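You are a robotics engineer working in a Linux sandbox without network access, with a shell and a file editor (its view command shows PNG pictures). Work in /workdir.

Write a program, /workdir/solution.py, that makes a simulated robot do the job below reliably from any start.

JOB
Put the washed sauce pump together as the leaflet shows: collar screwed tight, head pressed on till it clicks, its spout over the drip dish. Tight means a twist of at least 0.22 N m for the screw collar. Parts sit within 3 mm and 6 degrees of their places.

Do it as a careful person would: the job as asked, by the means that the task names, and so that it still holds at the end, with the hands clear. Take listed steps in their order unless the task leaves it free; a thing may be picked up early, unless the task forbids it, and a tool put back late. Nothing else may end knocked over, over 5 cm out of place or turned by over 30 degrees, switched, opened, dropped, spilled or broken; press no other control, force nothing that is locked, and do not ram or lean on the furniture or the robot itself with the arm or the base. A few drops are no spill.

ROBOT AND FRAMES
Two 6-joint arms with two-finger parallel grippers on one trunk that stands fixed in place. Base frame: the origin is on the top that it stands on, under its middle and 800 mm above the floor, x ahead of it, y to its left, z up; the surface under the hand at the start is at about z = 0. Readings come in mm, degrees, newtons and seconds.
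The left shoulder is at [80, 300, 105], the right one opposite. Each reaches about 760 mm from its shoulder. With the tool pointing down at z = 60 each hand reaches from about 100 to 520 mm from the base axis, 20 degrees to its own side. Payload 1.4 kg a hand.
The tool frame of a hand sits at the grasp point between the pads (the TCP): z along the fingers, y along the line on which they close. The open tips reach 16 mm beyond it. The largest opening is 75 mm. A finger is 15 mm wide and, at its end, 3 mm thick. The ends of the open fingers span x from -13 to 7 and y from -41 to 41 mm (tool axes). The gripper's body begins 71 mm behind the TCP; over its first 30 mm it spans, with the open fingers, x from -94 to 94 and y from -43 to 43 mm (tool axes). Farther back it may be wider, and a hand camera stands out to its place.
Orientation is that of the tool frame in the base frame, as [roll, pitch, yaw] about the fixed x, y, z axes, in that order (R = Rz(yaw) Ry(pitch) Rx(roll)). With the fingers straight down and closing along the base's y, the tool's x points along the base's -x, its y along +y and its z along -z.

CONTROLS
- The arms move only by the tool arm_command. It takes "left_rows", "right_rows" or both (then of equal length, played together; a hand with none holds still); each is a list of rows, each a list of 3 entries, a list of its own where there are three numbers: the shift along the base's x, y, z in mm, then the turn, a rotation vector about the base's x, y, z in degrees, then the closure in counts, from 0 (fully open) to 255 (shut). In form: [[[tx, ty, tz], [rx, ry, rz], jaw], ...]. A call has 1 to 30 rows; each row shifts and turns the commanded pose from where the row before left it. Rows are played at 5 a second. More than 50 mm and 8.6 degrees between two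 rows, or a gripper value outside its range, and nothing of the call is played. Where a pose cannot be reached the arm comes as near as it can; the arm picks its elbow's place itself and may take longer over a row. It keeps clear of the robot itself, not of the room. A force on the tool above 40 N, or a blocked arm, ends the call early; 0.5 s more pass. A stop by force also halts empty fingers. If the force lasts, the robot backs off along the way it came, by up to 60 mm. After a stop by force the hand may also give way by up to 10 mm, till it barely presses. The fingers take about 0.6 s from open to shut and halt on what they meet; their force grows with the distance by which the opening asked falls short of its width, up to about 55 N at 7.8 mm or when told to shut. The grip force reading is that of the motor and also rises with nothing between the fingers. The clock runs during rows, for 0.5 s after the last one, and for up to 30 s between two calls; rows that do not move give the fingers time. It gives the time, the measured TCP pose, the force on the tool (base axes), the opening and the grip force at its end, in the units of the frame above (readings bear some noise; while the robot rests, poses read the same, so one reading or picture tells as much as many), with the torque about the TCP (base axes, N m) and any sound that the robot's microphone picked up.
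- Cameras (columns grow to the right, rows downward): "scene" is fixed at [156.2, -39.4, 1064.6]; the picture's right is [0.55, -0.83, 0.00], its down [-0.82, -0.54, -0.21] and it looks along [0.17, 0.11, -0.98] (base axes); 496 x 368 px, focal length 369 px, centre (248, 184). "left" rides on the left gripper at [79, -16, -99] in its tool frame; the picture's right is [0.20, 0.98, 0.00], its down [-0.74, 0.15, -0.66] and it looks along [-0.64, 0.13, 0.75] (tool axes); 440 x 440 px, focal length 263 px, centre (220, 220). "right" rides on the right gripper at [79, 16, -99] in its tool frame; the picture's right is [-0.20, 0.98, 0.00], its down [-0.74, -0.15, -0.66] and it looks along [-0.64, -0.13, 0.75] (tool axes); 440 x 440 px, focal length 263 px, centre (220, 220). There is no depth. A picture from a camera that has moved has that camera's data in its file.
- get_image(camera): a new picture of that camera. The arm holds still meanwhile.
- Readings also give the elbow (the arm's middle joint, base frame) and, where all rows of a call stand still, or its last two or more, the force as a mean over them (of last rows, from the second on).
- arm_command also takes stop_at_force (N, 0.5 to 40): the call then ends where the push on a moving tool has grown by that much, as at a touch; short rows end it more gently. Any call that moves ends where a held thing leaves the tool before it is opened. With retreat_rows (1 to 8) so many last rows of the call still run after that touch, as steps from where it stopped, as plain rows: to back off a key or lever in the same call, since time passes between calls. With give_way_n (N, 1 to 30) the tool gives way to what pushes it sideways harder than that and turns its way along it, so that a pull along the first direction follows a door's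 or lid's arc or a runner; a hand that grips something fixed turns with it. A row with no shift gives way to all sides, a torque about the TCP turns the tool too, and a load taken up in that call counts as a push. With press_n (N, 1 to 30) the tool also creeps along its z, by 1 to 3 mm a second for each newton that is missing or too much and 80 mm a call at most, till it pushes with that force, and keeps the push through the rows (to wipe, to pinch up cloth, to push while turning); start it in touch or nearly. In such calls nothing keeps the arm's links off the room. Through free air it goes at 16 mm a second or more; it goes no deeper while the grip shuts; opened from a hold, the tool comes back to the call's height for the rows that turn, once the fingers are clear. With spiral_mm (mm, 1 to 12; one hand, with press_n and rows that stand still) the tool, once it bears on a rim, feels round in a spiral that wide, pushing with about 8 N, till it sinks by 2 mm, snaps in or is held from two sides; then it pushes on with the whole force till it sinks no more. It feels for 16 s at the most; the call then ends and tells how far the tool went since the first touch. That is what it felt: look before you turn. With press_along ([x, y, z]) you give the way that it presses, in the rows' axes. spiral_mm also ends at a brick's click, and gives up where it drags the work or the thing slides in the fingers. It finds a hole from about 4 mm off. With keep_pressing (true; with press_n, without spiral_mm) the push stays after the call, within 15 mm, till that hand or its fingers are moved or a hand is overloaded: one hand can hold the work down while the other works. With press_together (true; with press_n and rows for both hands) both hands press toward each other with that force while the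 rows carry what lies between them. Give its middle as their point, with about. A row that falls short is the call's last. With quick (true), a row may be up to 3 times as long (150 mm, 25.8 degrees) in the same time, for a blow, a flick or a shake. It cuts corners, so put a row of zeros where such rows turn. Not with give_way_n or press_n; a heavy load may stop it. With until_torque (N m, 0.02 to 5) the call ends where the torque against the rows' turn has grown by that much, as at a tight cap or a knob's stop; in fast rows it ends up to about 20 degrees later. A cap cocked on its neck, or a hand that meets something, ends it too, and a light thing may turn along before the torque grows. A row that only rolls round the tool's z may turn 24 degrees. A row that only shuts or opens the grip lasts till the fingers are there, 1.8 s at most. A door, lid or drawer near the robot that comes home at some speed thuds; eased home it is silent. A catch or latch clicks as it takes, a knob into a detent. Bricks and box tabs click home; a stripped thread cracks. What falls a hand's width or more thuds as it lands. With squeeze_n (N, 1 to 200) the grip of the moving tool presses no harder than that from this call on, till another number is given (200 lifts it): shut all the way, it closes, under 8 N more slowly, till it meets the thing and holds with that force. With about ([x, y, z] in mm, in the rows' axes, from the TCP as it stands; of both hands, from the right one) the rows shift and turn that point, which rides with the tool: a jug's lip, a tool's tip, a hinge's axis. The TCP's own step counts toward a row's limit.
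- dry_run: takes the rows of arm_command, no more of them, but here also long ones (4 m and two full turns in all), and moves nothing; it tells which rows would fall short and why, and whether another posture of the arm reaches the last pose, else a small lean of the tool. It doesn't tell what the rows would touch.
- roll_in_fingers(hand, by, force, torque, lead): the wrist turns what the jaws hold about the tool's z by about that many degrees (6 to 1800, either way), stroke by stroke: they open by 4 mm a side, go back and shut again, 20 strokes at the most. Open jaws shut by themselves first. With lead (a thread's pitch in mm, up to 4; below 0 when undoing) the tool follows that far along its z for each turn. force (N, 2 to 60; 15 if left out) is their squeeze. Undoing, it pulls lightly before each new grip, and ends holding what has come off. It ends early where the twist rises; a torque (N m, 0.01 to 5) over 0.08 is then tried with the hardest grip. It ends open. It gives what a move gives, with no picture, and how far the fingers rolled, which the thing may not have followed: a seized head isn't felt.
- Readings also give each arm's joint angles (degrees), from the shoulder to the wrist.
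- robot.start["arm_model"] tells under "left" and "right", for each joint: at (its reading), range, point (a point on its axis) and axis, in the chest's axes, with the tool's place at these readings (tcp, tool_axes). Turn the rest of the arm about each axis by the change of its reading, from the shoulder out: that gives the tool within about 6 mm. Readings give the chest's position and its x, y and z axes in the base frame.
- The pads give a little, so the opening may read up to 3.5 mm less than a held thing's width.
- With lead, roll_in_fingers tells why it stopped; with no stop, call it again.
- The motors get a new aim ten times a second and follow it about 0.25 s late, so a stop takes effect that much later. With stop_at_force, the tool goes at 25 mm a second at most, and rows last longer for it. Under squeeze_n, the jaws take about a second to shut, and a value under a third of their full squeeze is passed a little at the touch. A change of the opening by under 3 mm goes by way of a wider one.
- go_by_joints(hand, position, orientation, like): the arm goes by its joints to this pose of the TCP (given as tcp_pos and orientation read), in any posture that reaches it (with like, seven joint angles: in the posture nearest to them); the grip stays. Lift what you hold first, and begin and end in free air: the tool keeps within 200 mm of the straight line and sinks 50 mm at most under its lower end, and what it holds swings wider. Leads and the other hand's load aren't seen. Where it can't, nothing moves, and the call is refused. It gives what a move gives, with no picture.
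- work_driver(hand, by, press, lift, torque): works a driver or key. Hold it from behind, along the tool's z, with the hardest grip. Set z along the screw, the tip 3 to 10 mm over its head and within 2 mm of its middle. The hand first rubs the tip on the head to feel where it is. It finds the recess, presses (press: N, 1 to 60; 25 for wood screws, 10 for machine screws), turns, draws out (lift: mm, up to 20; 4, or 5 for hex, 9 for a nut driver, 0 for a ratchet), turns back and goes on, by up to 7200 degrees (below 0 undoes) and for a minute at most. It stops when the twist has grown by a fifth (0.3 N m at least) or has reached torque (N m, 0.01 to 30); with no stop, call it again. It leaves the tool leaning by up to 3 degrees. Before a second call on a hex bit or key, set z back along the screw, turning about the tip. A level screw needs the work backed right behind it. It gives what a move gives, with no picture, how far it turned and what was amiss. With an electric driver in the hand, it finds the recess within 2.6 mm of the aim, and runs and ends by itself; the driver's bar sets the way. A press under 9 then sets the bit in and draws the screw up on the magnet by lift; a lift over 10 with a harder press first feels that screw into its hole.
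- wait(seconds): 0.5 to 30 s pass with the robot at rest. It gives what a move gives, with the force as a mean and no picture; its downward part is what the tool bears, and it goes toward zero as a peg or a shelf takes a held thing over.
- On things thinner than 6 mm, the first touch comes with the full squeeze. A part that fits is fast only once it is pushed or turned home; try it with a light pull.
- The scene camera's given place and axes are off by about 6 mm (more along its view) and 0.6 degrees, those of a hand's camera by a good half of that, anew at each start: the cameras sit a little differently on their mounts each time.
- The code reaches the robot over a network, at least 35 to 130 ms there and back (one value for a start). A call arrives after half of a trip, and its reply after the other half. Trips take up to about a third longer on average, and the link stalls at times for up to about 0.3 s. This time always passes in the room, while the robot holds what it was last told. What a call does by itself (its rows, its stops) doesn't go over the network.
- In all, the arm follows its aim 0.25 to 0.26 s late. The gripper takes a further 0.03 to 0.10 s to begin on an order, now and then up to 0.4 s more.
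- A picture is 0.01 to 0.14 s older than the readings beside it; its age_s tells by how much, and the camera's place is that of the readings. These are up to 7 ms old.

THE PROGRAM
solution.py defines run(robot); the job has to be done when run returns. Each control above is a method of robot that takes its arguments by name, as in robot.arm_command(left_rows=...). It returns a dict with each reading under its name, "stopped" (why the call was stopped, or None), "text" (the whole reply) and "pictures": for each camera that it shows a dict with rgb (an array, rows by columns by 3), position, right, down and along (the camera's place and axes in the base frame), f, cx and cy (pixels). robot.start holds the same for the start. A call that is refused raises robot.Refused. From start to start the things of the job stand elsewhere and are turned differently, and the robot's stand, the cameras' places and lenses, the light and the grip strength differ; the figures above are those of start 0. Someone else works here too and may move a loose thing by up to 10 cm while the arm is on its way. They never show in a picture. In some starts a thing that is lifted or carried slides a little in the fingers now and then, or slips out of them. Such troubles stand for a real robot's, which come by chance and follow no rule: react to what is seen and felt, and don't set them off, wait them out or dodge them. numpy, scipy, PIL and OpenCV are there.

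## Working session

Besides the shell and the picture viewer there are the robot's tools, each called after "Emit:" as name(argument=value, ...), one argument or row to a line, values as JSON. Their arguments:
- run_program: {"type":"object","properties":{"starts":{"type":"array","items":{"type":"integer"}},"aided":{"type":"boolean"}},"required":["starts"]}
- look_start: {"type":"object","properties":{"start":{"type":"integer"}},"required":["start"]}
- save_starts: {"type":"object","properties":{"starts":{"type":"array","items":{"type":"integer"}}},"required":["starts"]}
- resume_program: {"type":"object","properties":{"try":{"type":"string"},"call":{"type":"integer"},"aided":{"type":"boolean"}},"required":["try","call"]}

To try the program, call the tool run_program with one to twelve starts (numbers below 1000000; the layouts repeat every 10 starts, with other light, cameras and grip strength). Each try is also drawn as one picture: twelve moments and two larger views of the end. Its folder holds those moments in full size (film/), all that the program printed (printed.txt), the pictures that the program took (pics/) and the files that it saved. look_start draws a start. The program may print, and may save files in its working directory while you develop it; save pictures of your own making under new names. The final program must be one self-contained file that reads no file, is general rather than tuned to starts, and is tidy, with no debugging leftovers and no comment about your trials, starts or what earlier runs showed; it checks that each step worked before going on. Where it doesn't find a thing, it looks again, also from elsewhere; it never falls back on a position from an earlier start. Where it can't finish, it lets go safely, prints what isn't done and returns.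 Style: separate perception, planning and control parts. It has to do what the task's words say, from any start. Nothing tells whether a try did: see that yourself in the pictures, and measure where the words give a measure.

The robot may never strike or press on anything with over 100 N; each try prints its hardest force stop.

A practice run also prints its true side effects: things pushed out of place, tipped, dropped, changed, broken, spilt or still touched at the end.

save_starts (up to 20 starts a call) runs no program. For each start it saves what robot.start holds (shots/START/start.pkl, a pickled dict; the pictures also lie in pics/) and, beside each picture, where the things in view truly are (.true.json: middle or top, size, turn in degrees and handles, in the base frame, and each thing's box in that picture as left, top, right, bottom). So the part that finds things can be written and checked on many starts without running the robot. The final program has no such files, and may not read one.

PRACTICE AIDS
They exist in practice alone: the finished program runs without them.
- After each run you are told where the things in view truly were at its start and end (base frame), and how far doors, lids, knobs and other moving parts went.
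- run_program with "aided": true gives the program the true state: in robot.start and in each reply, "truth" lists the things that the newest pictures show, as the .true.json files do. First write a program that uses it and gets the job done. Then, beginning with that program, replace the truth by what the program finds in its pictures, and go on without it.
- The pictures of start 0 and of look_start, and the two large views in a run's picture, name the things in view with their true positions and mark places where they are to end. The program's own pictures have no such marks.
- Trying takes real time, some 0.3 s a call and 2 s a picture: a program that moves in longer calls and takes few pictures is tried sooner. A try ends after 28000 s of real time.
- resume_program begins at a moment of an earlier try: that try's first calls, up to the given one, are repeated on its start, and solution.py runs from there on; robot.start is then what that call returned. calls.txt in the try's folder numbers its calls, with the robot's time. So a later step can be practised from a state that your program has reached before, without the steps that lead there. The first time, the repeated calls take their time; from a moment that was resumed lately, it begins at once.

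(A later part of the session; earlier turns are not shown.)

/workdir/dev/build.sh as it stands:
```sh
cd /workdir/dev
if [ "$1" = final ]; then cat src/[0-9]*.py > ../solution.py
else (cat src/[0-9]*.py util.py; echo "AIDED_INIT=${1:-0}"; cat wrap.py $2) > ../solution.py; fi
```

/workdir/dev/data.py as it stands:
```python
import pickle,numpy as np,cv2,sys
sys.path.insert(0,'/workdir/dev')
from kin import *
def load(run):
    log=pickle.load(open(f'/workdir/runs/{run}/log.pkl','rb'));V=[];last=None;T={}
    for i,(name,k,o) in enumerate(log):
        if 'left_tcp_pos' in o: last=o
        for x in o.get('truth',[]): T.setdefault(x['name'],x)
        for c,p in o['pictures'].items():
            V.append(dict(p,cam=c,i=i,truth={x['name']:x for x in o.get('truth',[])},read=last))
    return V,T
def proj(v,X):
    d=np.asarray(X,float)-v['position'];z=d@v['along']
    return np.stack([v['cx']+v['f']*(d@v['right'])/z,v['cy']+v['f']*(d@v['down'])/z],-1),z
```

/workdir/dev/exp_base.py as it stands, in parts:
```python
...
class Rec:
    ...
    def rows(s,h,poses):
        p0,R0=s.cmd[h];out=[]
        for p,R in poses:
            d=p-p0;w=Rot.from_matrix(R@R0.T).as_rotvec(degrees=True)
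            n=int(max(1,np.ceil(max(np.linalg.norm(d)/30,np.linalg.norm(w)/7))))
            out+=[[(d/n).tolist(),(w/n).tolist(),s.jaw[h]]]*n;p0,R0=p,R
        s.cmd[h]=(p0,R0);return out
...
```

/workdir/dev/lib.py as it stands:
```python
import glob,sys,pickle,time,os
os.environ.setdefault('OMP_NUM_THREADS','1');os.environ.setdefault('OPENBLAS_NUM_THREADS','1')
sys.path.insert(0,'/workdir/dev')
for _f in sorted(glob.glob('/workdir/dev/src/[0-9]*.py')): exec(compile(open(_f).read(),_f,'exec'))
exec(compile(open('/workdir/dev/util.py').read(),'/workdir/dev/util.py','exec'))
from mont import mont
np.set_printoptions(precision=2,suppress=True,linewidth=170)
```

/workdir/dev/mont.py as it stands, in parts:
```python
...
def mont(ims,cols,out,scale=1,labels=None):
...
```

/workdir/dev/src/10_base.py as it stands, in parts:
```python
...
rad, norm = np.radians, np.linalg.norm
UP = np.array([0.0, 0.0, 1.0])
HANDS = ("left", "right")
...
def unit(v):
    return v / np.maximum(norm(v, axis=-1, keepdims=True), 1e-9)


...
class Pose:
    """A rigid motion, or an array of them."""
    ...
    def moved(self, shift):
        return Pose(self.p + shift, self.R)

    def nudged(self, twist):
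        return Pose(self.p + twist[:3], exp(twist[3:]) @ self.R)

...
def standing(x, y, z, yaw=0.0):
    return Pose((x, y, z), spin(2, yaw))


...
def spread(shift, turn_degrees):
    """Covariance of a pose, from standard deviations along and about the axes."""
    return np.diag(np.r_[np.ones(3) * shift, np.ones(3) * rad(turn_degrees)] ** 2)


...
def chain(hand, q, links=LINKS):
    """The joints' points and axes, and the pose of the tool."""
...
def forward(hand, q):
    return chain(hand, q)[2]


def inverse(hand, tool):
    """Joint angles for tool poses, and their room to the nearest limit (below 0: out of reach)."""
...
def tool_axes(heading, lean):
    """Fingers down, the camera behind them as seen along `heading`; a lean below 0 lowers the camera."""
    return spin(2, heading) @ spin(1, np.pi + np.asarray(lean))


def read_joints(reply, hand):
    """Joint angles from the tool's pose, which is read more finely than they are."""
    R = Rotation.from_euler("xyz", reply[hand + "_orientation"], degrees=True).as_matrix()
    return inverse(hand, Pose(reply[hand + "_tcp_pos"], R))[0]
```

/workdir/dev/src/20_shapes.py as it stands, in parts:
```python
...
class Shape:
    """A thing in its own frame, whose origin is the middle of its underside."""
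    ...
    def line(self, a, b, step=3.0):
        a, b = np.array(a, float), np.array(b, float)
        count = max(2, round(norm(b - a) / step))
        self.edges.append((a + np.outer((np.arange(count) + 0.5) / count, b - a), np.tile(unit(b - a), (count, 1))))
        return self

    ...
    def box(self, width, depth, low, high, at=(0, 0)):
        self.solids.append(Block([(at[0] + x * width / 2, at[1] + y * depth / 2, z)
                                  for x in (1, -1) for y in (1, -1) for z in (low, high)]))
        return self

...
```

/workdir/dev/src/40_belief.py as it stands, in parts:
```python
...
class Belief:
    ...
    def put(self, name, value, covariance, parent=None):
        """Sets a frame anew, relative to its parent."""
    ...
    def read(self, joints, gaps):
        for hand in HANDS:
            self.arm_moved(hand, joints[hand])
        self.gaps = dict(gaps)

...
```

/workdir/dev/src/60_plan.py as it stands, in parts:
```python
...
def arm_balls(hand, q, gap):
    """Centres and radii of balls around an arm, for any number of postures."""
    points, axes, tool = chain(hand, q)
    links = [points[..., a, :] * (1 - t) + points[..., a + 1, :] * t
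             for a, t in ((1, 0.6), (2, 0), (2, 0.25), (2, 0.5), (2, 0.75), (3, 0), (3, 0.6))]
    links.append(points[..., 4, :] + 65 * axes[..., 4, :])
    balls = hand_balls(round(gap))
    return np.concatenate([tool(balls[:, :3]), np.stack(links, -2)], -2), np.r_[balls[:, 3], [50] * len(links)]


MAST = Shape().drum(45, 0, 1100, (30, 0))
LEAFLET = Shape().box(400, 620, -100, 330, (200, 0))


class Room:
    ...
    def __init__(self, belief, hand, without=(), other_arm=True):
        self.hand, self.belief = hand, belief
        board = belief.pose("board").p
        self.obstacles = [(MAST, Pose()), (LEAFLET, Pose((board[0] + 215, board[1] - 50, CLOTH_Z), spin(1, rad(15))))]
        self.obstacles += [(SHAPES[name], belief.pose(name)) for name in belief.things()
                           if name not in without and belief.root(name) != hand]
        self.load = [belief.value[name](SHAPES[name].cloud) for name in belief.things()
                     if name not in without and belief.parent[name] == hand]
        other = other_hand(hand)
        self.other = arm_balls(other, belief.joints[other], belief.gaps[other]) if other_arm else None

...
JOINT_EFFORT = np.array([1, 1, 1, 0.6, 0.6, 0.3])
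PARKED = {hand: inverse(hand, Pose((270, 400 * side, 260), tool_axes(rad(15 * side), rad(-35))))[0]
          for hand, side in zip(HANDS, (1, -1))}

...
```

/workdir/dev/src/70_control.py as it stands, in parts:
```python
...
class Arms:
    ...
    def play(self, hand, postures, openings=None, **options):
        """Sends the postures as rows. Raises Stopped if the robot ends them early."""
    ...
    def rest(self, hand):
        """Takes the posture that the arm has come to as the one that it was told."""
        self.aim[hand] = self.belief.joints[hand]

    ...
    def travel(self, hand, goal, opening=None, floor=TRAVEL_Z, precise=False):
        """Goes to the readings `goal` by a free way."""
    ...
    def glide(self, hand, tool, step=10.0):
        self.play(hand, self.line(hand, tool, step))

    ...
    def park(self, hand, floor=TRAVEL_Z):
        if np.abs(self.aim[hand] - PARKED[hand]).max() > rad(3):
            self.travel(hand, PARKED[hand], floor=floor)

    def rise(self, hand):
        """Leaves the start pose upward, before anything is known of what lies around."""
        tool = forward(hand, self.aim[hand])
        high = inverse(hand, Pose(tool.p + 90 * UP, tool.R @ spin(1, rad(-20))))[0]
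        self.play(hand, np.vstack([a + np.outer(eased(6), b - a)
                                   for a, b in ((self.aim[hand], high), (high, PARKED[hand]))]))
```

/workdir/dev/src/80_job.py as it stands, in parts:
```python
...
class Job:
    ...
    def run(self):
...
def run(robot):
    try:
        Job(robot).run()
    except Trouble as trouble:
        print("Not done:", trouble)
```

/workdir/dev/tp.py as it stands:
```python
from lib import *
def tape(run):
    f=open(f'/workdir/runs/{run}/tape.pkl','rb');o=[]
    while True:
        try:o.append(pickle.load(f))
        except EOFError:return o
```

```bash
cd /workdir/runs; awk '$1>=246' 007_start3/trace.txt | grep -vE "truth|look" | sed -E 's/ at \([^)]*\)//; s/the commanded pose is now the measured one//' | cut -c1-210 | awk 'NR<=34 || NR>200 || /until|press|->|!!/' | head -90
```

```text
247  461  -> insert None collar 
247  461 screw_collar
247  461  plan_strokes .
247  461  -> plan_strokes [right,-0.63,5.24,3.14] 0.0s
248  466  . l 17 lag (1.9 0.7 4.7) (0.2 -0.7 0.3) F (0.9 -0.7 1.7) T (0.02 -0.04 0.02) gap 31.8 0.0   
249  468  . r 12 lag (-0.6 -0.1 1.3) (-0.0 -0.1 -0.3) F (-1.2 0.4 -0.4) T (0.01 -0.01 -0.02) gap 74.7 0.0   
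250  472  . r 14 lag (1.1 -0.1 0.8) (0.1 0.0 -0.2) F (1.7 0.3 0.9) T (0.01 0.05 -0.03) gap 74.7 0.0   
251  474  . r 3 lag (-1.1 0.1 0.3) (-0.0 0.1 0.1) F (-1.2 -0.6 -0.7) T (0.01 -0.07 -0.03) gap 50.2 58.0   
252  474  . r 1 lag (-0.8 0.7 7.0) (0.6 -0.2 -0.6) F (4.6 0.6 6.8) T (-0.26 0.45 0.07) gap 50.2 57.8   
253  479  . r 18 lag (1.3 -1.1 6.4) (-0.3 -1.1 0.7) F (-0.9 -1.3 0.7) T (-0.23 -0.09 0.07) gap 50.6 58.1 {'until_torque': 0.3}  
255  480  . r 3 lag (-0.3 -0.5 3.7) (-0.2 -0.5 0.2) F (-0.8 -0.1 -0.4) T (0.00 0.01 0.01) gap 75.0 0.0   
256  486  . r 26 lag (-0.8 -0.4 -0.1) (0.1 -0.1 0.1) F (-3.3 0.5 -1.3) T (-0.02 0.01 -0.07) gap 75.0 0.0   
257  488  . r 3 lag (-0.5 0.4 0.6) (0.0 0.0 0.1) F (-1.2 -0.8 -0.2) T (-0.03 0.03 0.05) gap 50.2 58.4   
258  489  . r 1 lag (-0.5 -1.2 6.4) (0.2 -0.1 -0.4) F (4.9 0.6 6.7) T (-0.37 0.24 0.05) gap 50.2 58.0   
259  493  . r 18 lag (-0.5 -0.2 5.9) (-0.0 -0.9 1.1) F (0.1 -1.0 2.1) T (-0.27 -0.01 0.04) gap 50.2 57.2 {'until_torque': 0.3}  
261  495  . r 3 lag (-0.5 0.5 2.3) (0.1 -0.4 0.3) F (0.5 0.5 0.8) T (0.00 -0.05 0.00) gap 75.1 0.1   
262  501  . r 26 lag (-0.4 1.0 -0.3) (0.0 0.1 -0.1) F (-0.5 0.1 0.3) T (0.01 -0.03 0.04) gap 75.1 0.0   
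263  502  . r 3 lag (-0.3 -0.1 1.1) (-0.0 0.1 0.1) F (-0.5 -0.2 1.5) T (0.00 0.02 -0.05) gap 50.0 57.9   
264  503  . r 1 lag (0.0 -0.4 7.1) (0.4 -0.1 -0.4) F (5.9 2.0 6.5) T (-0.29 0.46 -0.01) gap 50.0 57.4   
265  508  . r 18 lag (0.4 0.2 5.9) (0.2 -0.6 0.4) F (-3.5 -3.8 -0.2) T (-0.02 -0.24 0.09) gap 49.7 58.1 {'until_torque': 0.3}  
267  509  . r 3 lag (0.5 0.1 5.3) (0.3 -0.6 0.2) F (-1.0 -1.4 0.3) T (-0.04 -0.03 0.04) gap 75.1 0.0   
268  515  . r 26 lag (-0.1 -0.2 -0.0) (-0.0 -0.2 0.2) F (-2.0 -1.0 -1.3) T (0.04 -0.02 0.00) gap 75.1 0.0   
269  517  . r 3 lag (-0.6 -0.3 0.8) (-0.0 0.2 0.0) F (-1.2 -1.2 -0.7) T (0.05 -0.12 -0.03) gap 49.9 57.4   
270  518  . r 1 lag (-0.7 -0.9 6.7) (0.2 -0.3 -0.8) F (5.7 0.0 7.6) T (-0.23 0.41 0.07) gap 49.9 58.7   
271  522  . r 18 lag (-0.2 0.3 6.0) (0.6 -0.4 0.6) F (-1.5 -1.0 0.6) T (-0.02 -0.15 0.03) gap 49.9 58.3 {'until_torque': 0.3}  
273  523  . r 3 lag (-0.2 0.7 3.2) (0.4 -0.3 -0.0) F (-1.5 -1.1 0.1) T (0.01 0.02 0.02) gap 75.1 0.1   
274  529  . r 26 lag (0.5 0.0 -0.4) (-0.0 0.0 -0.0) F (0.0 0.2 0.0) T (-0.02 0.02 0.03) gap 75.1 0.0   
275  531  . r 3 lag (-1.5 -0.7 -0.2) (-0.0 0.3 -0.1) F (-0.5 -0.2 0.2) T (-0.05 -0.03 -0.01) gap 49.8 57.9   
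276  532  . r 1 lag (-1.4 -0.5 5.5) (0.3 0.1 -0.4) F (2.9 0.1 4.5) T (-0.27 0.39 0.06) gap 49.8 58.1   
277  536  . r 18 lag (-1.0 0.9 5.0) (0.8 -0.7 0.0) F (-2.0 -2.1 0.8) T (0.16 -0.22 0.04) gap 49.8 57.6 {'until_torque': 0.3}  
279  538  . r 3 lag (-0.4 0.7 1.4) (0.2 -0.2 0.0) F (-0.3 -1.5 -0.9) T (0.03 0.01 -0.01) gap 74.8 0.0   
280  544  . r 26 lag (-0.7 0.6 0.7) (0.1 -0.1 -0.1) F (0.0 0.2 0.1) T (0.00 0.00 -0.01) gap 74.8 0.0   
281  545  . r 3 lag (-0.2 -0.6 0.0) (-0.1 0.1 0.3) F (0.4 1.0 0.1) T (0.05 -0.08 -0.02) gap 49.7 57.6   
282  546  . r 1 lag (-0.6 -0.3 6.5) (0.1 0.0 0.2) F (3.0 1.3 6.8) T (-0.40 0.08 -0.01) gap 49.7 57.4   
283  550  . r 18 lag (0.2 -0.4 5.6) (0.5 -1.0 0.0) F (-4.8 -3.4 -0.5) T (0.12 -0.27 0.07) gap 49.7 57.8 {'until_torque': 0.3}  
289  564  . r 18 lag (-0.4 0.5 5.0) (1.0 -0.6 -0.0) F (-1.2 -0.9 0.0) T (0.12 -0.23 0.04) gap 49.6 57.9 {'until_torque': 0.3}  
295  578  . r 18 lag (-0.6 0.9 6.0) (0.7 -1.0 0.6) F (-2.3 -3.0 -0.5) T (-0.08 -0.20 0.06) gap 49.7 57.4 {'until_torque': 0.3}  
301  592  . r 18 lag (0.4 0.1 4.3) (0.5 -0.7 -0.3) F (-2.2 -3.0 -0.1) T (0.09 -0.22 0.05) gap 49.8 57.7 {'until_torque': 0.3}  
307  603  . r 18 lag (4.3 -7.8 8.0) (1.0 -3.5 106.3) F (-3.6 -0.1 0.1) T (0.00 -0.21 -0.26) gap 49.9 58.3 {'until_torque': 0.3} stopped in row 4 (right hand): the torque grew by the amount asked;  
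313  612  . r 18 lag (5.2 -6.8 8.2) (-0.7 -5.0 116.8) F (-0.8 -0.3 -0.1) T (-0.09 -0.07 -0.22) gap 50.9 57.6 {'until_torque': 0.44999999999999996} stopped in row 3 (right hand): the torque grew by the amount as
319  620  . r 18 lag (5.9 -6.7 7.8) (-1.2 -6.2 118.6) F (-3.0 -0.3 -0.4) T (0.13 -0.32 -0.29) gap 50.9 57.9 {'until_torque': 0.6} stopped in row 3 (right hand): the torque grew by the amount asked;  
322  624  -> plan_transfer [left m14.0 w39 b4 lean-50,None] 0.2s
331  643  -> pick head 
332  647   -> bring None head@(-4.0 0.7 29.0)(-0.2 0.5)0 
333  650   -> post_observer [left,right] head@(-3.9 0.6 29.0)(-0.2 0.5)0 
339  656    -> align None head@(-0.1 -0.2 20.2)(-0.1 0.1)-0 
340  659    -> sink True head@(0.5 0.4 5.5)(0.1 -0.1)0 
340  659   -> enter None head@(0.5 0.4 5.5)(0.1 -0.1)0 
343  665   -> sink False head@(1.5 2.1 3.1)(2.1 -2.4)-0 
345  665   press_head head@(2.1 2.0 3.4)(2.6 -2.4)0 [left,right]
346  669    . l 15 lag (5.7 -5.8 13.7) (-5.7 -4.4 0.1) F (-3.8 3.4 3.6) T (0.00 0.02 0.07) gap 37.3 56.5 {'press_n': 8, 'press_along': [-0.00896684629875473, 0.011638513813504404, -0.9998920645068007]}  
349  673    . l 15 lag (2.8 -4.9 -3.3) (-4.3 -3.5 0.1) F (-5.1 5.1 13.4) T (0.18 0.14 -0.05) gap 37.3 56.1 {'press_n': 16, 'press_along': [-0.00892309885775011, 0.011674807035213744, -0.999892032765273]}  
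352  677    . l 15 lag (11.5 -14.6 -11.9) (-6.4 -5.6 0.0) F (-9.3 9.9 18.3) T (0.34 0.25 0.01) gap 37.3 55.9 {'press_n': 25, 'press_along': [-0.009120633002769819, 0.011752171137258663, -0.9998893441412373]}  s
355  681    !! Stopped stopped in row 15 (left hand): the arm was blocked; 
355  681   !! Stopped stopped in row 15 (left hand): the arm was blocked; 
355  681  !! Stopped stopped in row 15 (left hand): the arm was blocked; 
```

```bash
cd /workdir/runs; awk '$1>=319' 007_start3/trace.txt | grep -E "truth (stand|pist|coll|head)|look|^3[45].*\. l" | sed -E 's/the commanded pose is now the measured one//; s/.press_along.*\]//' | cut -c1-170 | tail -42; cd ../dev; python3 - <<'E'
from tp import *
T=tape('007_start3')
for i in (307,346,349,352,355): print(i,[l for l in T[i][2]['text'].split('\n') if not l.startswith(('left_','right_','chest','t:'))])
print(T[352][2].keys())
for i,(n,k,r) in enumerate(T):
    for x in r.get('truth',[]):
        if i>238 and x['name'] in('screw collar',) and i<322 and n=='get_image':print(i,x['centre'],x['yaw'],x['tilt'],end=' | ')
E
```

```text
320  620  look r boar:NO lid:0.71/78 stan:0.76/68 pist:NO coll:0.75/64
325  632   look l boar:0.84/56 head:0.75/71~(0.3 0.2 -0.2 3.0)
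327  636   look l head:NO
331  643   look l boar:0.87/47
334  650   look l lid:NO pist:0.72/47 coll:0.81/75
335  650   look r boar:0.72/40 lid:0.73/60 pist:0.76/45 coll:0.84/92 head:0.81/36
337  653     look l lid:0.76/46 pist:0.66/47 coll:0.85/86
338  653     look r boar:0.66/38 lid:0.74/61 coll:0.90/92 head:NO
340  659     . l 11 at (366.1 -88.4 237.8) lag (0.3 -0.6 0.4) (-0.1 -0.1 0.1) F (0.4 -1.9 0.8) T (0.03 0.00 -0.02) gap 37.3 56.7   
341  661    . l 9 at (366.7 -89.1 235.8) lag (1.1 -1.4 10.5) (-1.7 -1.3 0.1) F (-0.2 -0.2 1.6) T (0.00 0.00 -0.02) gap 37.3 56.3   
342  663    . l 7 at (366.7 -88.8 235.4) lag (2.1 -2.3 13.5) (-1.9 -1.6 0.1) F (0.6 0.3 1.5) T (0.03 0.01 -0.01) gap 37.3 56.6   
343  665    . l 7 at (366.8 -88.4 235.0) lag (3.2 -2.9 16.4) (-2.5 -2.0 0.1) F (0.0 0.5 2.1) T (0.00 -0.02 0.03) gap 37.3 57.0   
344  665   look l lid:0.83/46 coll:0.67/93
345  665   look r boar:0.61/38 lid:0.75/60 pist:NO coll:0.92/91 head:0.83/36
346  669    . l 15 at (368.9 -91.5 232.5) lag (5.7 -5.8 13.7) (-5.7 -4.4 0.1) F (-3.8 3.4 3.6) T (0.00 0.02 0.07) gap 37.3 56.5 {'press_n': 8, }  
347  669    look l lid:0.82/45 pist:NO coll:NO
348  669    look r boar:NO lid:NO pist:NO coll:NO head:0.78/37
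349  673    . l 15 at (371.9 -95.3 229.6) lag (2.8 -4.9 -3.3) (-4.3 -3.5 0.1) F (-5.1 5.1 13.4) T (0.18 0.14 -0.05) gap 37.3 56.1 {'press_n': 16, }  
350  673    look l lid:0.70/43 pist:NO coll:NO head:NO
351  673    look r boar:NO lid:NO pist:NO coll:NO head:0.94/36~(2.5 0.0 -4.7 10.7)
352  677    . l 15 at (383.9 -108.7 218.3) lag (11.5 -14.6 -11.9) (-6.4 -5.6 0.0) F (-9.3 9.9 18.3) T (0.34 0.25 0.01) gap 37.3 55.9 {'press_n': 25, }  snap
353  677    look l lid:NO pist:NO coll:NO head:NO
354  677    look r boar:NO lid:NO pist:NO coll:NO head:0.84/32~(-5.1 0.0 -4.9 4.2)
355  681    . l 15 at (383.0 -106.4 229.4) lag (17.2 -18.0 6.6) (-5.2 -3.3 0.8) F (-2.2 2.7 0.4) T (0.00 0.04 0.00) gap 37.3 56.2  stopped in row 15 (left hand): the arm 
355  681   truth stand [366.0, -132.0, 98.0] -27.0 2 belief off (-12.4 13.4 1.3) rel (354.0 -117.2 49.3)(1.5 -0.6)-23
355  681   truth piston [384.0, -109.0, 182.0] -99.0 5 belief off (-15.6 18.5 -1.1) rel (-0.2 0.2 60.3)(0.0 -0.5)150
355  681   truth collar [382.0, -107.0, 167.0] -4.0 2 belief off (-14.7 17.4 -0.1) rel (-0.0 -0.2 17.6)(0.9 0.1)-141
355  681   truth head [353.0, -111.0, 219.0] -91.0 1 belief off (-0.6 3.9 7.5) rel (14.7 0.4 11.1)(1.7 -115.6)-111
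307 ["right joints allow a turn about the tool's z of: [180.0, -60.0]", 'stopped in row 4 (right hand): the torque grew by the amount asked; the commanded pose is now the measured one']
346 ["left joints allow a turn about the tool's z of: [120.0, -110.0]"]
349 ["left joints allow a turn about the tool's z of: [120.0, -110.0]"]
352 ["left joints allow a turn about the tool's z of: [120.0, -110.0]", 'heard: snap']
355 ["left joints allow a turn about the tool's z of: [120.0, -110.0]", 'stops so far: 1', 'stopped in row 15 (left hand): the arm was blocked; the commanded pose is now the measured one']
dict_keys(['stopped', 'text', 't', 'left_tcp_pos', 'left_orientation', 'left_wrist_force', 'left_mean force', 'left_wrist_torque', 'left_finger_gap', 'left_finger_force', 'left_joint angles', 'left_elbow', 'right_tcp_pos', 'right_orientation', 'right_wrist_force', 'right_mean force', 'right_wrist_torque', 'right_finger_gap', 'right_finger_force', 'right_joint angles', 'right_elbow', "left joints allow a turn about the tool's z of", 'chest position', 'chest axes', 'heard', 'truth', 'pictures'])
242 [368.0, -91.0, 175.0] 14.0 0 | 243 [368.0, -91.0, 175.0] 14.0 0 | 246 [368.0, -91.0, 175.0] 14.0 0 | 247 [368.0, -91.0, 175.0] 14.0 0 | 254 [369.0, -91.0, 174.0] -105.0 1 | 260 [369.0, -91.0, 173.0] 137.0 1 | 266 [369.0, -90.0, 173.0] 18.0 1 | 272 [369.0, -90.0, 172.0] -101.0 1 | 278 [369.0, -90.0, 171.0] 139.0 1 | 284 [369.0, -90.0, 169.0] 19.0 0 | 290 [369.0, -90.0, 169.0] -101.0 1 | 296 [369.0, -90.0, 168.0] 140.0 1 | 302 [369.0, -90.0, 167.0] 19.0 0 | 308 [368.0, -90.0, 166.0] 5.0 0 | 314 [368.0, -90.0, 166.0] 0.0 0 | 320 [368.0, -90.0, 166.0] 0.0 0 | 
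```

```bash
cd /workdir/dev; python3 - <<'E'
from tp import *
fs=sorted(glob.glob('/workdir/runs/007_start3/ov/*.jpg'))
fs=[f for f in fs if int(f.split('/')[-1][:3]) in (335,336,344,345,353,354)]
mont(fs,3,'v/a.png',.6,[f.split('/')[-1] for f in fs])
E
```

```text
(no output)
```

View /workdir/dev/v/a.png

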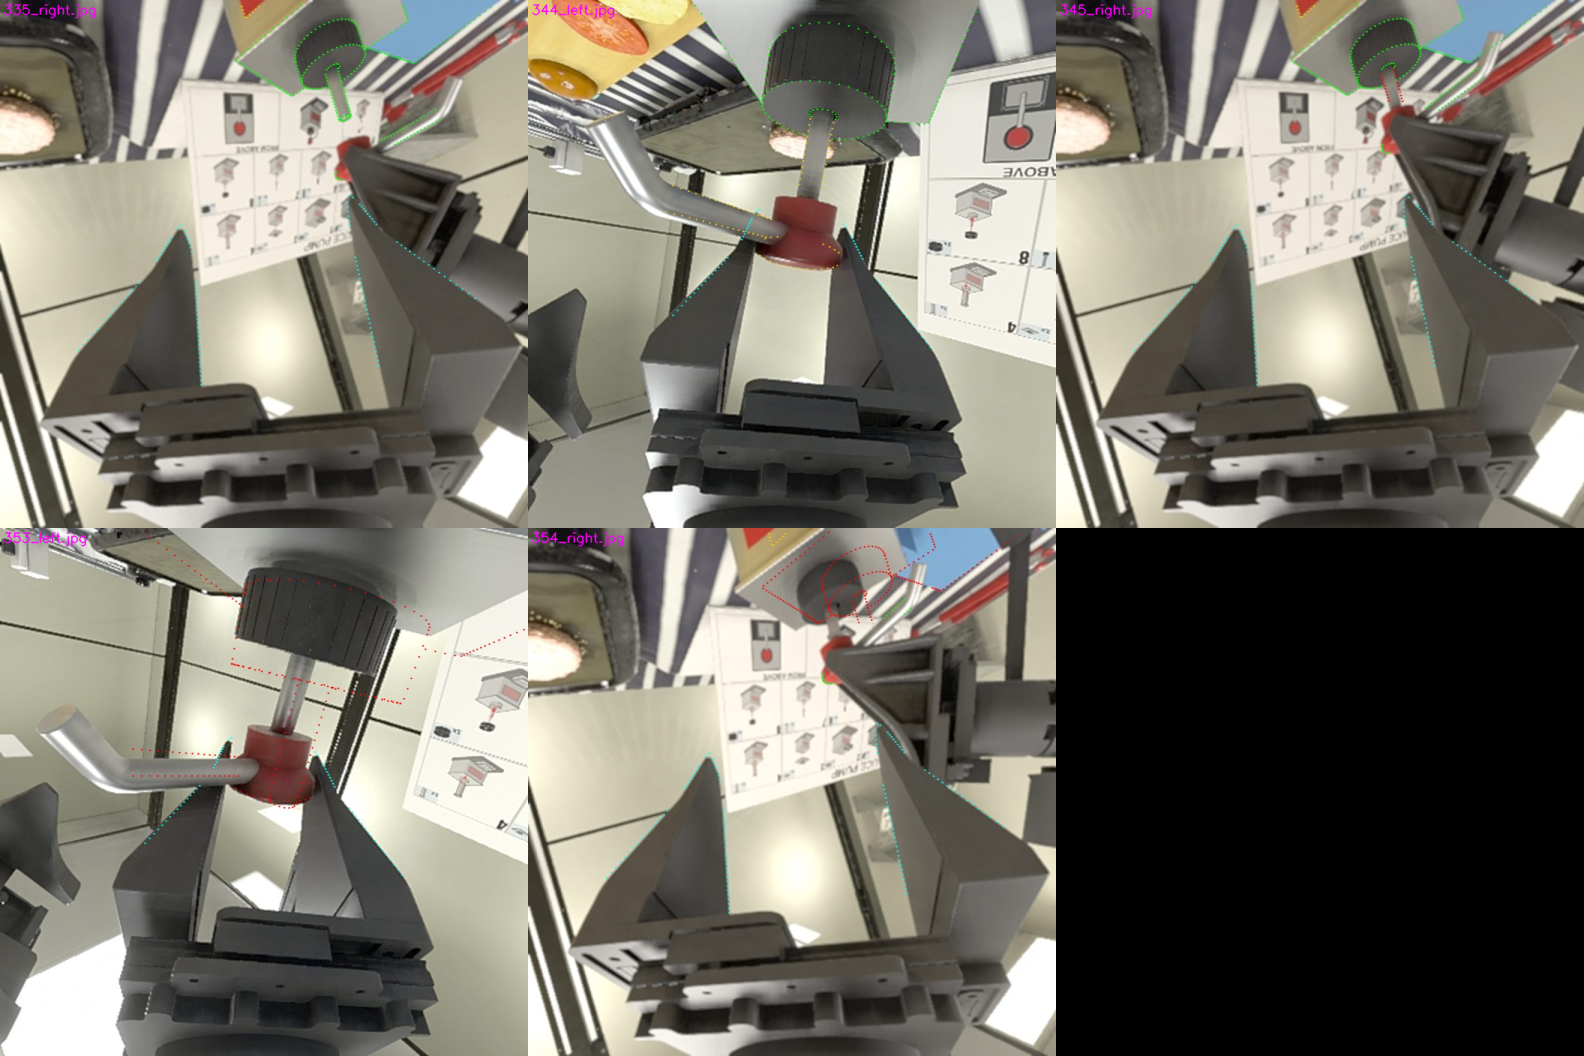

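```bash
cd /workdir/dev; python3 - <<'E'
from tp import *
T=tape('007_start3')
for i in (339,340,341,342,343,346,349,352,355): print(i,np.degrees(read_joints(T[i][2],'left')).round(1),T[i][2]['left_joint angles'])
for i,(n,k,r) in enumerate(T):
    for x in r.get('truth',[]):
        if i>330 and x['name'] in('pump head','piston') and n=='get_image':print(i,x['name'],x['centre'],x['size'],x['yaw'],x['tilt'])
print(T[0][2]['arm_model']['left'])
E
cat stiff.py
```

```text
339 [-52.1  19.9 -27.7  49.5   4.2  -5.8] [52.1, 19.8, 0.0, 62.5, 49.3, 94.2, 5.9]
340 [-52.2  18.5 -22.   44.9   4.5  -6.1] [52.2, 18.5, 0.0, 68.0, 45.0, 94.6, 6.1]
341 [-52.2  16.7 -17.9  40.7   4.5  -6.1] [52.2, 16.7, 0.0, 72.0, 40.7, 94.5, 6.1]
342 [-52.2  16.2 -16.9  39.8   4.6  -6.1] [52.2, 16.3, 0.0, 73.0, 39.8, 94.6, 6.1]
343 [-52.1  15.5 -15.4  38.3   4.4  -6. ] [52.2, 15.5, 0.0, 74.6, 38.3, 94.5, 6.1]
346 [-52.1  12.8  -8.7  30.3   4.5  -6.1] [52.1, 12.8, 0.0, 81.2, 30.4, 94.5, 6.1]
349 [-52.3   9.9  -0.4  19.3   4.8  -6.1] [52.3, 9.9, 0.0, 89.6, 19.4, 94.8, 6.1]
352 [-52.4   9.5   9.6   1.2   5.1  -5.7] [52.4, 9.4, 0.0, 99.7, 1.1, 95.2, 5.7]
355 [-52.5   9.    7.2   4.7   5.4  -5.7] [52.4, 9.1, 0.0, 97.1, 4.8, 95.4, 5.7]
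331 piston [369.0, -91.0, 180.0] [20.0, 20.0, 75.0] -100.0 0
331 pump head [328.0, 221.0, 124.0] [39.0, 106.0, 33.0] -6.0 1
334 piston [369.0, -91.0, 180.0] [20.0, 20.0, 75.0] -100.0 0
334 pump head [338.0, -89.0, 249.0] [39.0, 106.0, 33.0] -91.0 5
335 piston [369.0, -91.0, 180.0] [20.0, 20.0, 75.0] -100.0 0
335 pump head [338.0, -89.0, 249.0] [39.0, 106.0, 33.0] -91.0 5
337 piston [369.0, -91.0, 180.0] [20.0, 20.0, 75.0] -100.0 0
337 pump head [335.0, -91.0, 239.0] [39.0, 106.0, 33.0] -91.0 5
338 piston [369.0, -91.0, 180.0] [20.0, 20.0, 75.0] -100.0 0
338 pump head [335.0, -91.0, 239.0] [39.0, 106.0, 33.0] -91.0 5
344 piston [369.0, -91.0, 181.0] [20.0, 20.0, 75.0] -99.0 3
344 pump head [337.0, -93.0, 225.0] [39.0, 106.0, 33.0] -91.0 1
345 piston [369.0, -91.0, 181.0] [20.0, 20.0, 75.0] -99.0 3
345 pump head [337.0, -93.0, 225.0] [39.0, 106.0, 33.0] -91.0 1
347 piston [371.0, -94.0, 181.0] [20.0, 20.0, 75.0] -99.0 5
347 pump head [340.0, -96.0, 222.0] [39.0, 106.0, 33.0] -91.0 3
348 piston [371.0, -94.0, 181.0] [20.0, 20.0, 75.0] -99.0 5
348 pump head [340.0, -96.0, 222.0] [39.0, 106.0, 33.0] -91.0 3
350 piston [372.0, -96.0, 181.0] [20.0, 20.0, 75.0] -98.0 7
350 pump head [342.0, -99.0, 223.0] [39.0, 106.0, 33.0] -91.0 2
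351 piston [372.0, -96.0, 181.0] [20.0, 20.0, 75.0] -98.0 7
351 pump head [342.0, -99.0, 223.0] [39.0, 106.0, 33.0] -91.0 2
353 piston [384.0, -110.0, 181.0] [20.0, 20.0, 75.0] -99.0 7
353 pump head [353.0, -112.0, 218.0] [39.0, 106.0, 33.0] -91.0 3
354 piston [384.0, -110.0, 181.0] [20.0, 20.0, 75.0] -99.0 7
354 pump head [353.0, -112.0, 218.0] [39.0, 106.0, 33.0] -91.0 3
{'at': [0.39, 25.84, 0.0, 76.56, 79.18, 89.7, 0.42], 'range': [[-148.0, 173.0], [-88.0, 118.0], [0.0, 0.0], [2.0, 175.0], [-88.0, 88.0], [2.0, 178.0], [-118.0, 118.0]], 'point': [[60.0, 300.0, -40.9], [80.0, 299.8, 0.0], [80.0, 299.8, 0.0], [195.1, 299.1, 237.6], [447.2, 297.4, 243.6], [484.7, 297.1, 168.6], [444.2, 297.2, 134.4]], 'axis': [[0.0, 0.0, -1.0], [0.0067, 1.0, 0.0], [0.0, 0.0, 0.0], [0.0067, 1.0, 0.0], [0.0067, 1.0, 0.0], [0.9996, -0.0067, -0.0276], [0.0276, 0.005, 0.9996]], 'slides': [False, False, False, False, False, False, False], 'tcp': [396.6, 296.6, 4.6], 'tool_axes': [[-0.9996, -0.0006, 0.0276], [-0.0008, 1.0, -0.0049], [-0.0276, -0.005, -0.9996]]}
import sys;sys.path.insert(0,'dev')
from data import *
np.set_printoptions(precision=2,suppress=True,linewidth=170)
def frames(hand,q):
    R=rz(q[0]);P=[BASE[hand]];A=[np.array([0,0,1.])];p=BASE[hand]+R@[20,0,0];P.append(p);A.append(R[:,1])
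    R=R@ry(q[1]);p=p+R@[0,0,264];P.append(p);A.append(R[:,1])
    R=R@ry(q[2]);p=p+R@[245,0,60];P.append(p);A.append(R[:,1])
    R=R@ry(q[3]);p=p+R@[74,0,0];P.append(p);A.append(R[:,2]);R=R@rz(q[4]);P.append(p);A.append(R[:,0])
    return np.array(P),np.array(A)
if __name__=='__main__':
 for run in('004_start8','004_start3'):
  log=pickle.load(open(f'runs/{run}/log.pkl','rb'))
  for h in BASE:
    o=log[0][2];p=np.array(o[h+'_tcp_pos']);R=Rot.from_euler('xyz',o[h+'_orientation'],degrees=True).as_matrix();E=[];Tq=[];M=[]
    for name,k,o in log[1:]:
        if h+'_rows' not in k: continue
        qs=[ik(h,p,R)[0]]
        for t,w,j in k[h+'_rows']: p=p+t;R=Rot.from_rotvec(w,degrees=True).as_matrix()@R;qs.append(ik(h,p,R)[0])
        q=toq(h,o[h+'_joint angles']);P,A=frames(h,q)
        tau=(A*(np.cross(np.array(o[h+'_tcp_pos'])-P,o[h+'_wrist_force'])/1000+o[h+'_wrist_torque'])).sum(1)
        E.append(np.degrees(q-qs[-1]));Tq.append(tau);M.append(np.degrees(qs[-1]-qs[-2]))
    E,Tq,M=map(np.array,(E,Tq,M));print(run,h)
    for j in range(6):
        a=np.polyfit(np.radians(E[:,j]),Tq[:,j],1);print('  j',j,'kp',a.round(2),'corr',np.corrcoef(E[:,j],Tq[:,j])[0,1].round(2),'err when +',np.percentile(E[M[:,j]>.1,j],[10,50,90]),'when -',np.percentile(E[M[:,j]<-.1,j],[10,50,90]),'tau sd',Tq[:,j].std().round(2))
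```

```bash
cd /workdir/dev; cat >> tp.py <<'E'
def commanded(T):
    """(index, hand, q_cmd, reply, kwargs) by summing the rows."""
    c={h:forward(h,read_joints(T[0][2],h)) for h in HANDS};o=[]
    for i,(n,k,r) in enumerate(T):
        for h in HANDS:
            if h+'_rows' in k:
                for t,w,j in k[h+'_rows']:c[h]=c[h].nudged(np.r_[t,rad(w)])
                if r['stopped'] or 'press_n' in k:c[h]=forward(h,read_joints(r,h))
                else:o.append((i,h,inverse(h,c[h])[0],r,k))
    return o
def jac(h,q):
    p,a,t=chain(h,q);return np.vstack([np.cross(a,t.p-p).T/1000,a.T])
E
cat > t.py <<'E'
from tp import *
for run in('007_start3','007_start1'):
  C=commanded(tape(run))
  for hand in HANDS:
    E=[];Tq=[]
    for i,h,qc,r,k in C:
        if h==hand and i<(345 if h=='left' else 307):
            q=read_joints(r,h);E.append(q-qc);Tq.append(jac(h,q).T@np.r_[r[h+'_wrist_force'],r[h+'_wrist_torque']])
    E,Tq=np.array(E),np.array(Tq);print(run,hand,len(E))
    for j in range(6):
        a=np.polyfit(Tq[:,j],E[:,j],1);print('  j',j,'kp %.1f / %.1f'%(1/a[0],np.polyfit(E[:,j],Tq[:,j],1)[0]),'corr',np.corrcoef(E[:,j],Tq[:,j])[0,1].round(2),'err pct',np.degrees(np.percentile(E[:,j],[0,10,50,90,100])),'tau',np.percentile(Tq[:,j],[0,10,50,90,100]))
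    if run[-1]=='3' and hand=='left':print(np.degrees(E[-5:]),Tq[-5:])
E
python3 t.py
```

```text
007_start3 left 78
  j 0 kp 2069.8 / 1.1 corr 0.02 err pct [-0.81 -0.22  0.03  0.3   0.81] tau [-0.6  -0.24  0.02  0.26  0.39]
  j 1 kp 221.6 / 24.4 corr 0.33 err pct [-1.75 -0.48  0.03  0.47  1.  ] tau [-1.06 -0.7   0.07  0.64  2.61]
  j 2 kp 320.3 / 14.9 corr 0.22 err pct [-0.91 -0.45  0.12  1.06  3.28] tau [-1.48 -0.76  0.07  0.81  3.42]
  j 3 kp 335.4 / 8.2 corr 0.16 err pct [-1.58 -0.62 -0.12  0.56  1.76] tau [-1.76 -0.43  0.02  0.63  2.24]
  j 4 kp 747.7 / 0.7 corr 0.03 err pct [-0.55 -0.14  0.08  0.46  0.61] tau [-0.38 -0.12  0.01  0.11  0.17]
  j 5 kp 59.4 / 2.6 corr 0.21 err pct [-0.81 -0.34 -0.06  0.13  1.02] tau [-0.16 -0.06 -0.01  0.05  0.12]
[[ 0.21  0.01  0.39  0.19 -0.02 -0.1 ]
 [ 0.16  0.06  0.34  0.02  0.07 -0.15]
 [ 0.18 -0.9   0.46 -1.07  0.07 -0.18]
 [ 0.19 -0.77 -0.17 -0.97  0.11 -0.12]
 [ 0.29 -1.03 -0.06 -1.56 -0.04 -0.08]] [[-0.16  0.86  0.74  0.29 -0.1  -0.04]
 [-0.46 -0.12 -0.49 -0.43 -0.15 -0.02]
 [-0.16 -0.76 -0.65 -0.26 -0.05 -0.  ]
 [ 0.32 -0.67 -0.59 -0.23  0.12  0.04]
 [ 0.19 -1.06 -0.82 -0.28  0.1   0.01]]
007_start3 right 132
  j 0 kp 4389.0 / 3.4 corr 0.03 err pct [-0.49 -0.15  0.04  0.22  0.53] tau [-1.16 -0.4  -0.    0.3   0.84]
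  j 1 kp 167.3 / 36.5 corr 0.47 err pct [-1.57 -0.92 -0.13  0.21  0.67] tau [-1.89 -1.14 -0.1   0.38  1.38]
  j 2 kp 287.4 / 58.9 corr 0.45 err pct [-1.44 -0.62 -0.08  0.33  0.89] tau [-2.71 -1.28 -0.03  0.85  2.23]
  j 3 kp -329.3 / -25.7 corr -0.28 err pct [-0.67 -0.14  0.22  0.66  1.65] tau [-2.17 -0.75  0.04  0.71  1.63]
  j 4 kp 379.1 / 2.9 corr 0.09 err pct [-0.57 -0.21  0.03  0.28  0.56] tau [-0.43 -0.13 -0.01  0.13  0.28]
  j 5 kp 77.0 / 4.4 corr 0.24 err pct [-1.55 -0.4  -0.14  0.16  0.53] tau [-0.29 -0.1  -0.    0.08  0.34]
007_start1 left 37
  j 0 kp -3552.7 / -1.4 corr -0.02 err pct [-0.47 -0.15  0.    0.26  0.5 ] tau [-0.38 -0.22  0.02  0.24  0.68]
  j 1 kp 130.2 / 45.4 corr 0.59 err pct [-0.67 -0.46 -0.06  0.41  0.87] tau [-0.91 -0.22  0.05  0.76  1.45]
  j 2 kp 152.9 / 51.4 corr 0.58 err pct [-0.51 -0.17  0.27  0.77  1.23] tau [-1.05 -0.44  0.1   0.95  1.33]
  j 3 kp 604.1 / 5.5 corr 0.1 err pct [-0.37 -0.23  0.09  0.67  0.88] tau [-0.85 -0.36  0.07  0.48  0.91]
  j 4 kp 542.9 / 1.2 corr 0.05 err pct [-0.84 -0.43 -0.1   0.11  0.48] tau [-0.27 -0.12 -0.    0.15  0.28]
  j 5 kp 28.6 / 5.8 corr 0.45 err pct [-0.67 -0.39 -0.02  0.24  0.84] tau [-0.14 -0.06  0.    0.06  0.22]
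007_start1 right 62
  j 0 kp 898.7 / 9.0 corr 0.1 err pct [-0.32 -0.28 -0.07  0.15  0.22] tau [-0.54 -0.29 -0.03  0.28  0.71]
  j 1 kp 166.3 / 55.5 corr 0.58 err pct [-0.9  -0.72 -0.11  0.16  0.26] tau [-1.04 -0.96 -0.12  0.32  1.83]
  j 2 kp 119.4 / 61.7 corr 0.72 err pct [-1.37 -1.12 -0.28  0.18  0.68] tau [-1.69 -1.19 -0.33  0.54  3.01]
  j 3 kp 283.8 / 22.1 corr 0.28 err pct [-0.6  -0.35  0.14  0.53  0.98] tau [-0.77 -0.53 -0.11  0.48  2.34]
  j 4 kp 376.0 / 1.4 corr 0.06 err pct [-0.51 -0.25  0.05  0.48  0.78] tau [-0.26 -0.13 -0.02  0.14  0.29]
  j 5 kp 110.2 / 3.8 corr 0.19 err pct [-0.34 -0.11  0.11  0.34  0.52] tau [-0.11 -0.05  0.01  0.11  0.16]
```

```bash
cd /workdir/dev; python3 - <<'E'
s=open('src/60_plan.py').read()
s=s.replace('''    links = [points[..., a, :] * (1 - t) + points[..., a + 1, :] * t
             for a, t in ((1, 0.6), (2, 0), (2, 0.25), (2, 0.5), (2, 0.75), (3, 0), (3, 0.6))]
    links.append(points[..., 4, :] + 65 * axes[..., 4, :])
''','''    shoulder, elbow, wrist, hub = (points[..., j, :] for j in range(1, 5))
    bracket = elbow + 55 * unit(np.cross(wrist - elbow, axes[..., 2, :]))
    links = [bracket + t * (wrist - bracket) for t in (0, 0.25, 0.5, 0.75, 1)]
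    links += [0.4 * shoulder + 0.6 * elbow, elbow, hub, hub + 70 * axes[..., 4, :]]
''')
s=s.replace('''LEAFLET = Shape().box(400, 620, -100, 330, (200, 0))
''','''LEAFLET = Shape().box(400, 620, -100, 330, (200, 0))
SIDE_WALL = Shape().box(900, 400, -100, 1000, (330, 520))
''')
s=s.replace('''        self.obstacles = [(MAST, Pose()), (LEAFLET,''','''        self.obstacles = [(MAST, Pose()), (SIDE_WALL, Pose(board)),
                          (LEAFLET,''')
s=s.replace('''PARKED = {hand: inverse(hand, Pose((270, 400 * side, 260), tool_axes(rad(15 * side), rad(-35))))[0]
          for hand, side in zip(HANDS, (1, -1))}''','''PARKED = {hand: inverse(hand, Pose((250, y, 260), tool_axes(heading, rad(-35))))[0]
          for hand, y, heading in (("left", 305, 0), ("right", -400, rad(-20)))}''')
open('src/60_plan.py','w').write(s)
E
cat > exp5.py <<'E'
def real_run(robot):
    job=Job(robot);A,B=job.arms,job.belief;B.put('board',standing(292,90,48,rad(-90)),spread(1,1))
    for h in HANDS:A.rise(h)
    out=[]
    for h,hd,lean in(('left',-40,-30),('right',50,-45)):
        t=Pose((325,60,150),tool_axes(rad(hd),rad(lean)));A.travel(h,inverse(h,t)[0],0)
        A.glide(h,t.moved(-60*UP));A.play(h,A.line(h,t.moved(-100*UP),3)) 
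        q0=B.joints[h].copy();p,a,tt=chain(h,q0);J=np.cross(a,tt.p+14*tt.axis-p)/1000
        K=np.array([80,80,80,20,10,10.])
        for F in list(range(0,33,4))+[16,0]:
            qc=q0+J@(-F*UP)/K
            try:A.play(h,np.vstack([np.linspace(A.aim[h],qc,5)[1:],qc,qc,qc]))
            except Stopped as e:print(h,F,e);break
            r=A.reply;out.append((h,F,qc,B.joints[h].copy(),r[h+'_mean force'],r[h+'_wrist_torque']))
        A.rest(h);A.glide(h,forward(h,A.aim[h]).moved(90*UP));A.park(h)
    pickle.dump(out,open('out.pkl','wb'))
E
sh build.sh 0 exp5.py; python3 - <<'E'
from lib import *
print({h:np.degrees(q).round() for h,q in PARKED.items()}, arm_balls('left',PARKED['left'],75)[0][-9:].round())
for s in range(20):
    p=pickle.load(open(f'/workdir/shots/{s}/start.pkl','rb'))['pictures']['scene'];print(np.round(p['position']),round(p['f']),end=';')
E
```

```text
{'left': array([  2., -31.,   8.,  78.,  -1.,   2.]), 'right': array([-31., -26.,   6.,  75.,   6.,  -9.])} [[-87. 294. 376.]
 [-28. 297. 403.]
 [ 31. 299. 429.]
 [ 89. 301. 456.]
 [148. 303. 482.]
 [ -1. 298. 241.]
 [-54. 296. 332.]
 [191. 305. 421.]
 [248. 307. 462.]]
[ 156.  -39. 1065.] 369;[  92. -154. 1053.] 453;[   8.  -36. 1033.] 475;[ 153. -102. 1053.] 466;[  40. -345. 1347.] 506;[ 124.  -37. 1056.] 382;[  77. -192. 1020.] 479;[  86.   47. 1043.] 380;[-66.  69. 990.] 414;[  53.  -59. 1031.] 399;[ 199. -156. 1057.] 432;[  24. -208. 1023.] 460;[  95. -213. 1028.] 495;[ 116.  -29. 1053.] 441;[ 205. -145. 1063.] 448;[  19.   17. 1027.] 465;[  99. -196. 1023.] 481;[  75. -246. 1003.] 473;[  34. -149. 1011.] 434;[  63.  233. 1000.] 412;
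```

Emit:
run_program(
  starts=[8],
  aided=true,
)

```text
start 8: the program ran to its end; ended at 77 s after 30 calls; force stops 0; side effects: none; picture: runs/008_start8/film.png
truly, at the start (base frame, mm): sauce pump stand middle [255.0, -137.0, 98.0], turned -88.0 degrees; pump lid middle [377.0, 163.0, 69.0], turned -151.0 degrees; pump barrel middle [438.0, -104.0, 92.0], turned 124.0 degrees; return spring middle [265.0, 278.0, 68.0], turned 178.0 degrees; piston middle [458.0, -32.0, 86.0], turned 66.0 degrees; drip dish middle [202.0, 150.0, 64.0], turned -90.0 degrees; screw collar middle [194.0, 254.0, 58.0], turned 56.0 degrees; pump head middle [270.0, 155.0, 80.0], turned 0.0 degrees; tongs middle [457.0, 339.0, 63.0], turned -2.0 degrees; bun bottom middle [321.0, -367.0, 28.0]; kitchen timer middle [240.0, 350.0, 65.0], turned -65.0 degrees; tomato slice middle [345.0, -480.0, 22.0]; bun bottom middle [218.0, -368.0, 28.0]; part-fried beef patty middle [597.0, -378.0, 68.0]; pump drying board middle [292.0, 90.0, 66.0], turned -90.0 degrees; bamboo board middle [276.0, -530.0, 10.0], turned -85.0 degrees
truly, at the end (base frame, mm): sauce pump stand middle [255.0, -137.0, 98.0], turned -88.0 degrees; pump lid middle [377.0, 163.0, 69.0], turned -151.0 degrees; pump barrel middle [438.0, -104.0, 92.0], turned 124.0 degrees; return spring middle [265.0, 278.0, 68.0], turned 178.0 degrees; piston middle [458.0, -32.0, 86.0], turned 66.0 degrees; drip dish middle [202.0, 150.0, 64.0], turned -90.0 degrees; screw collar middle [194.0, 254.0, 58.0], turned 56.0 degrees; pump head middle [270.0, 154.0, 80.0], turned 0.0 degrees; dial middle [240.0, 350.0, 96.0], turned to 0.0 degrees (shut 0.0, open 355.0); kitchen timer middle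 [240.0, 350.0, 65.0], turned -65.0 degrees; bun bottom middle [218.0, -368.0, 28.0]; tomato slice middle [210.0, -494.0, 22.0]; bun bottom middle [321.0, -367.0, 28.0]; tomato slice middle [345.0, -480.0, 22.0]; bamboo board middle [276.0, -530.0, 10.0], turned -85.0 degrees; tongs middle [457.0, 339.0, 63.0], turned -2.0 degrees
truly, parts that move: dial turns from 0 (shut) to 355 (open) degrees: 0 at the start, 0 to 0 on the way, 0 at the end
right 24 stopped in row 7 (right hand): the arm was blocked (hand on something outside); the commanded pose is now the measured one
```

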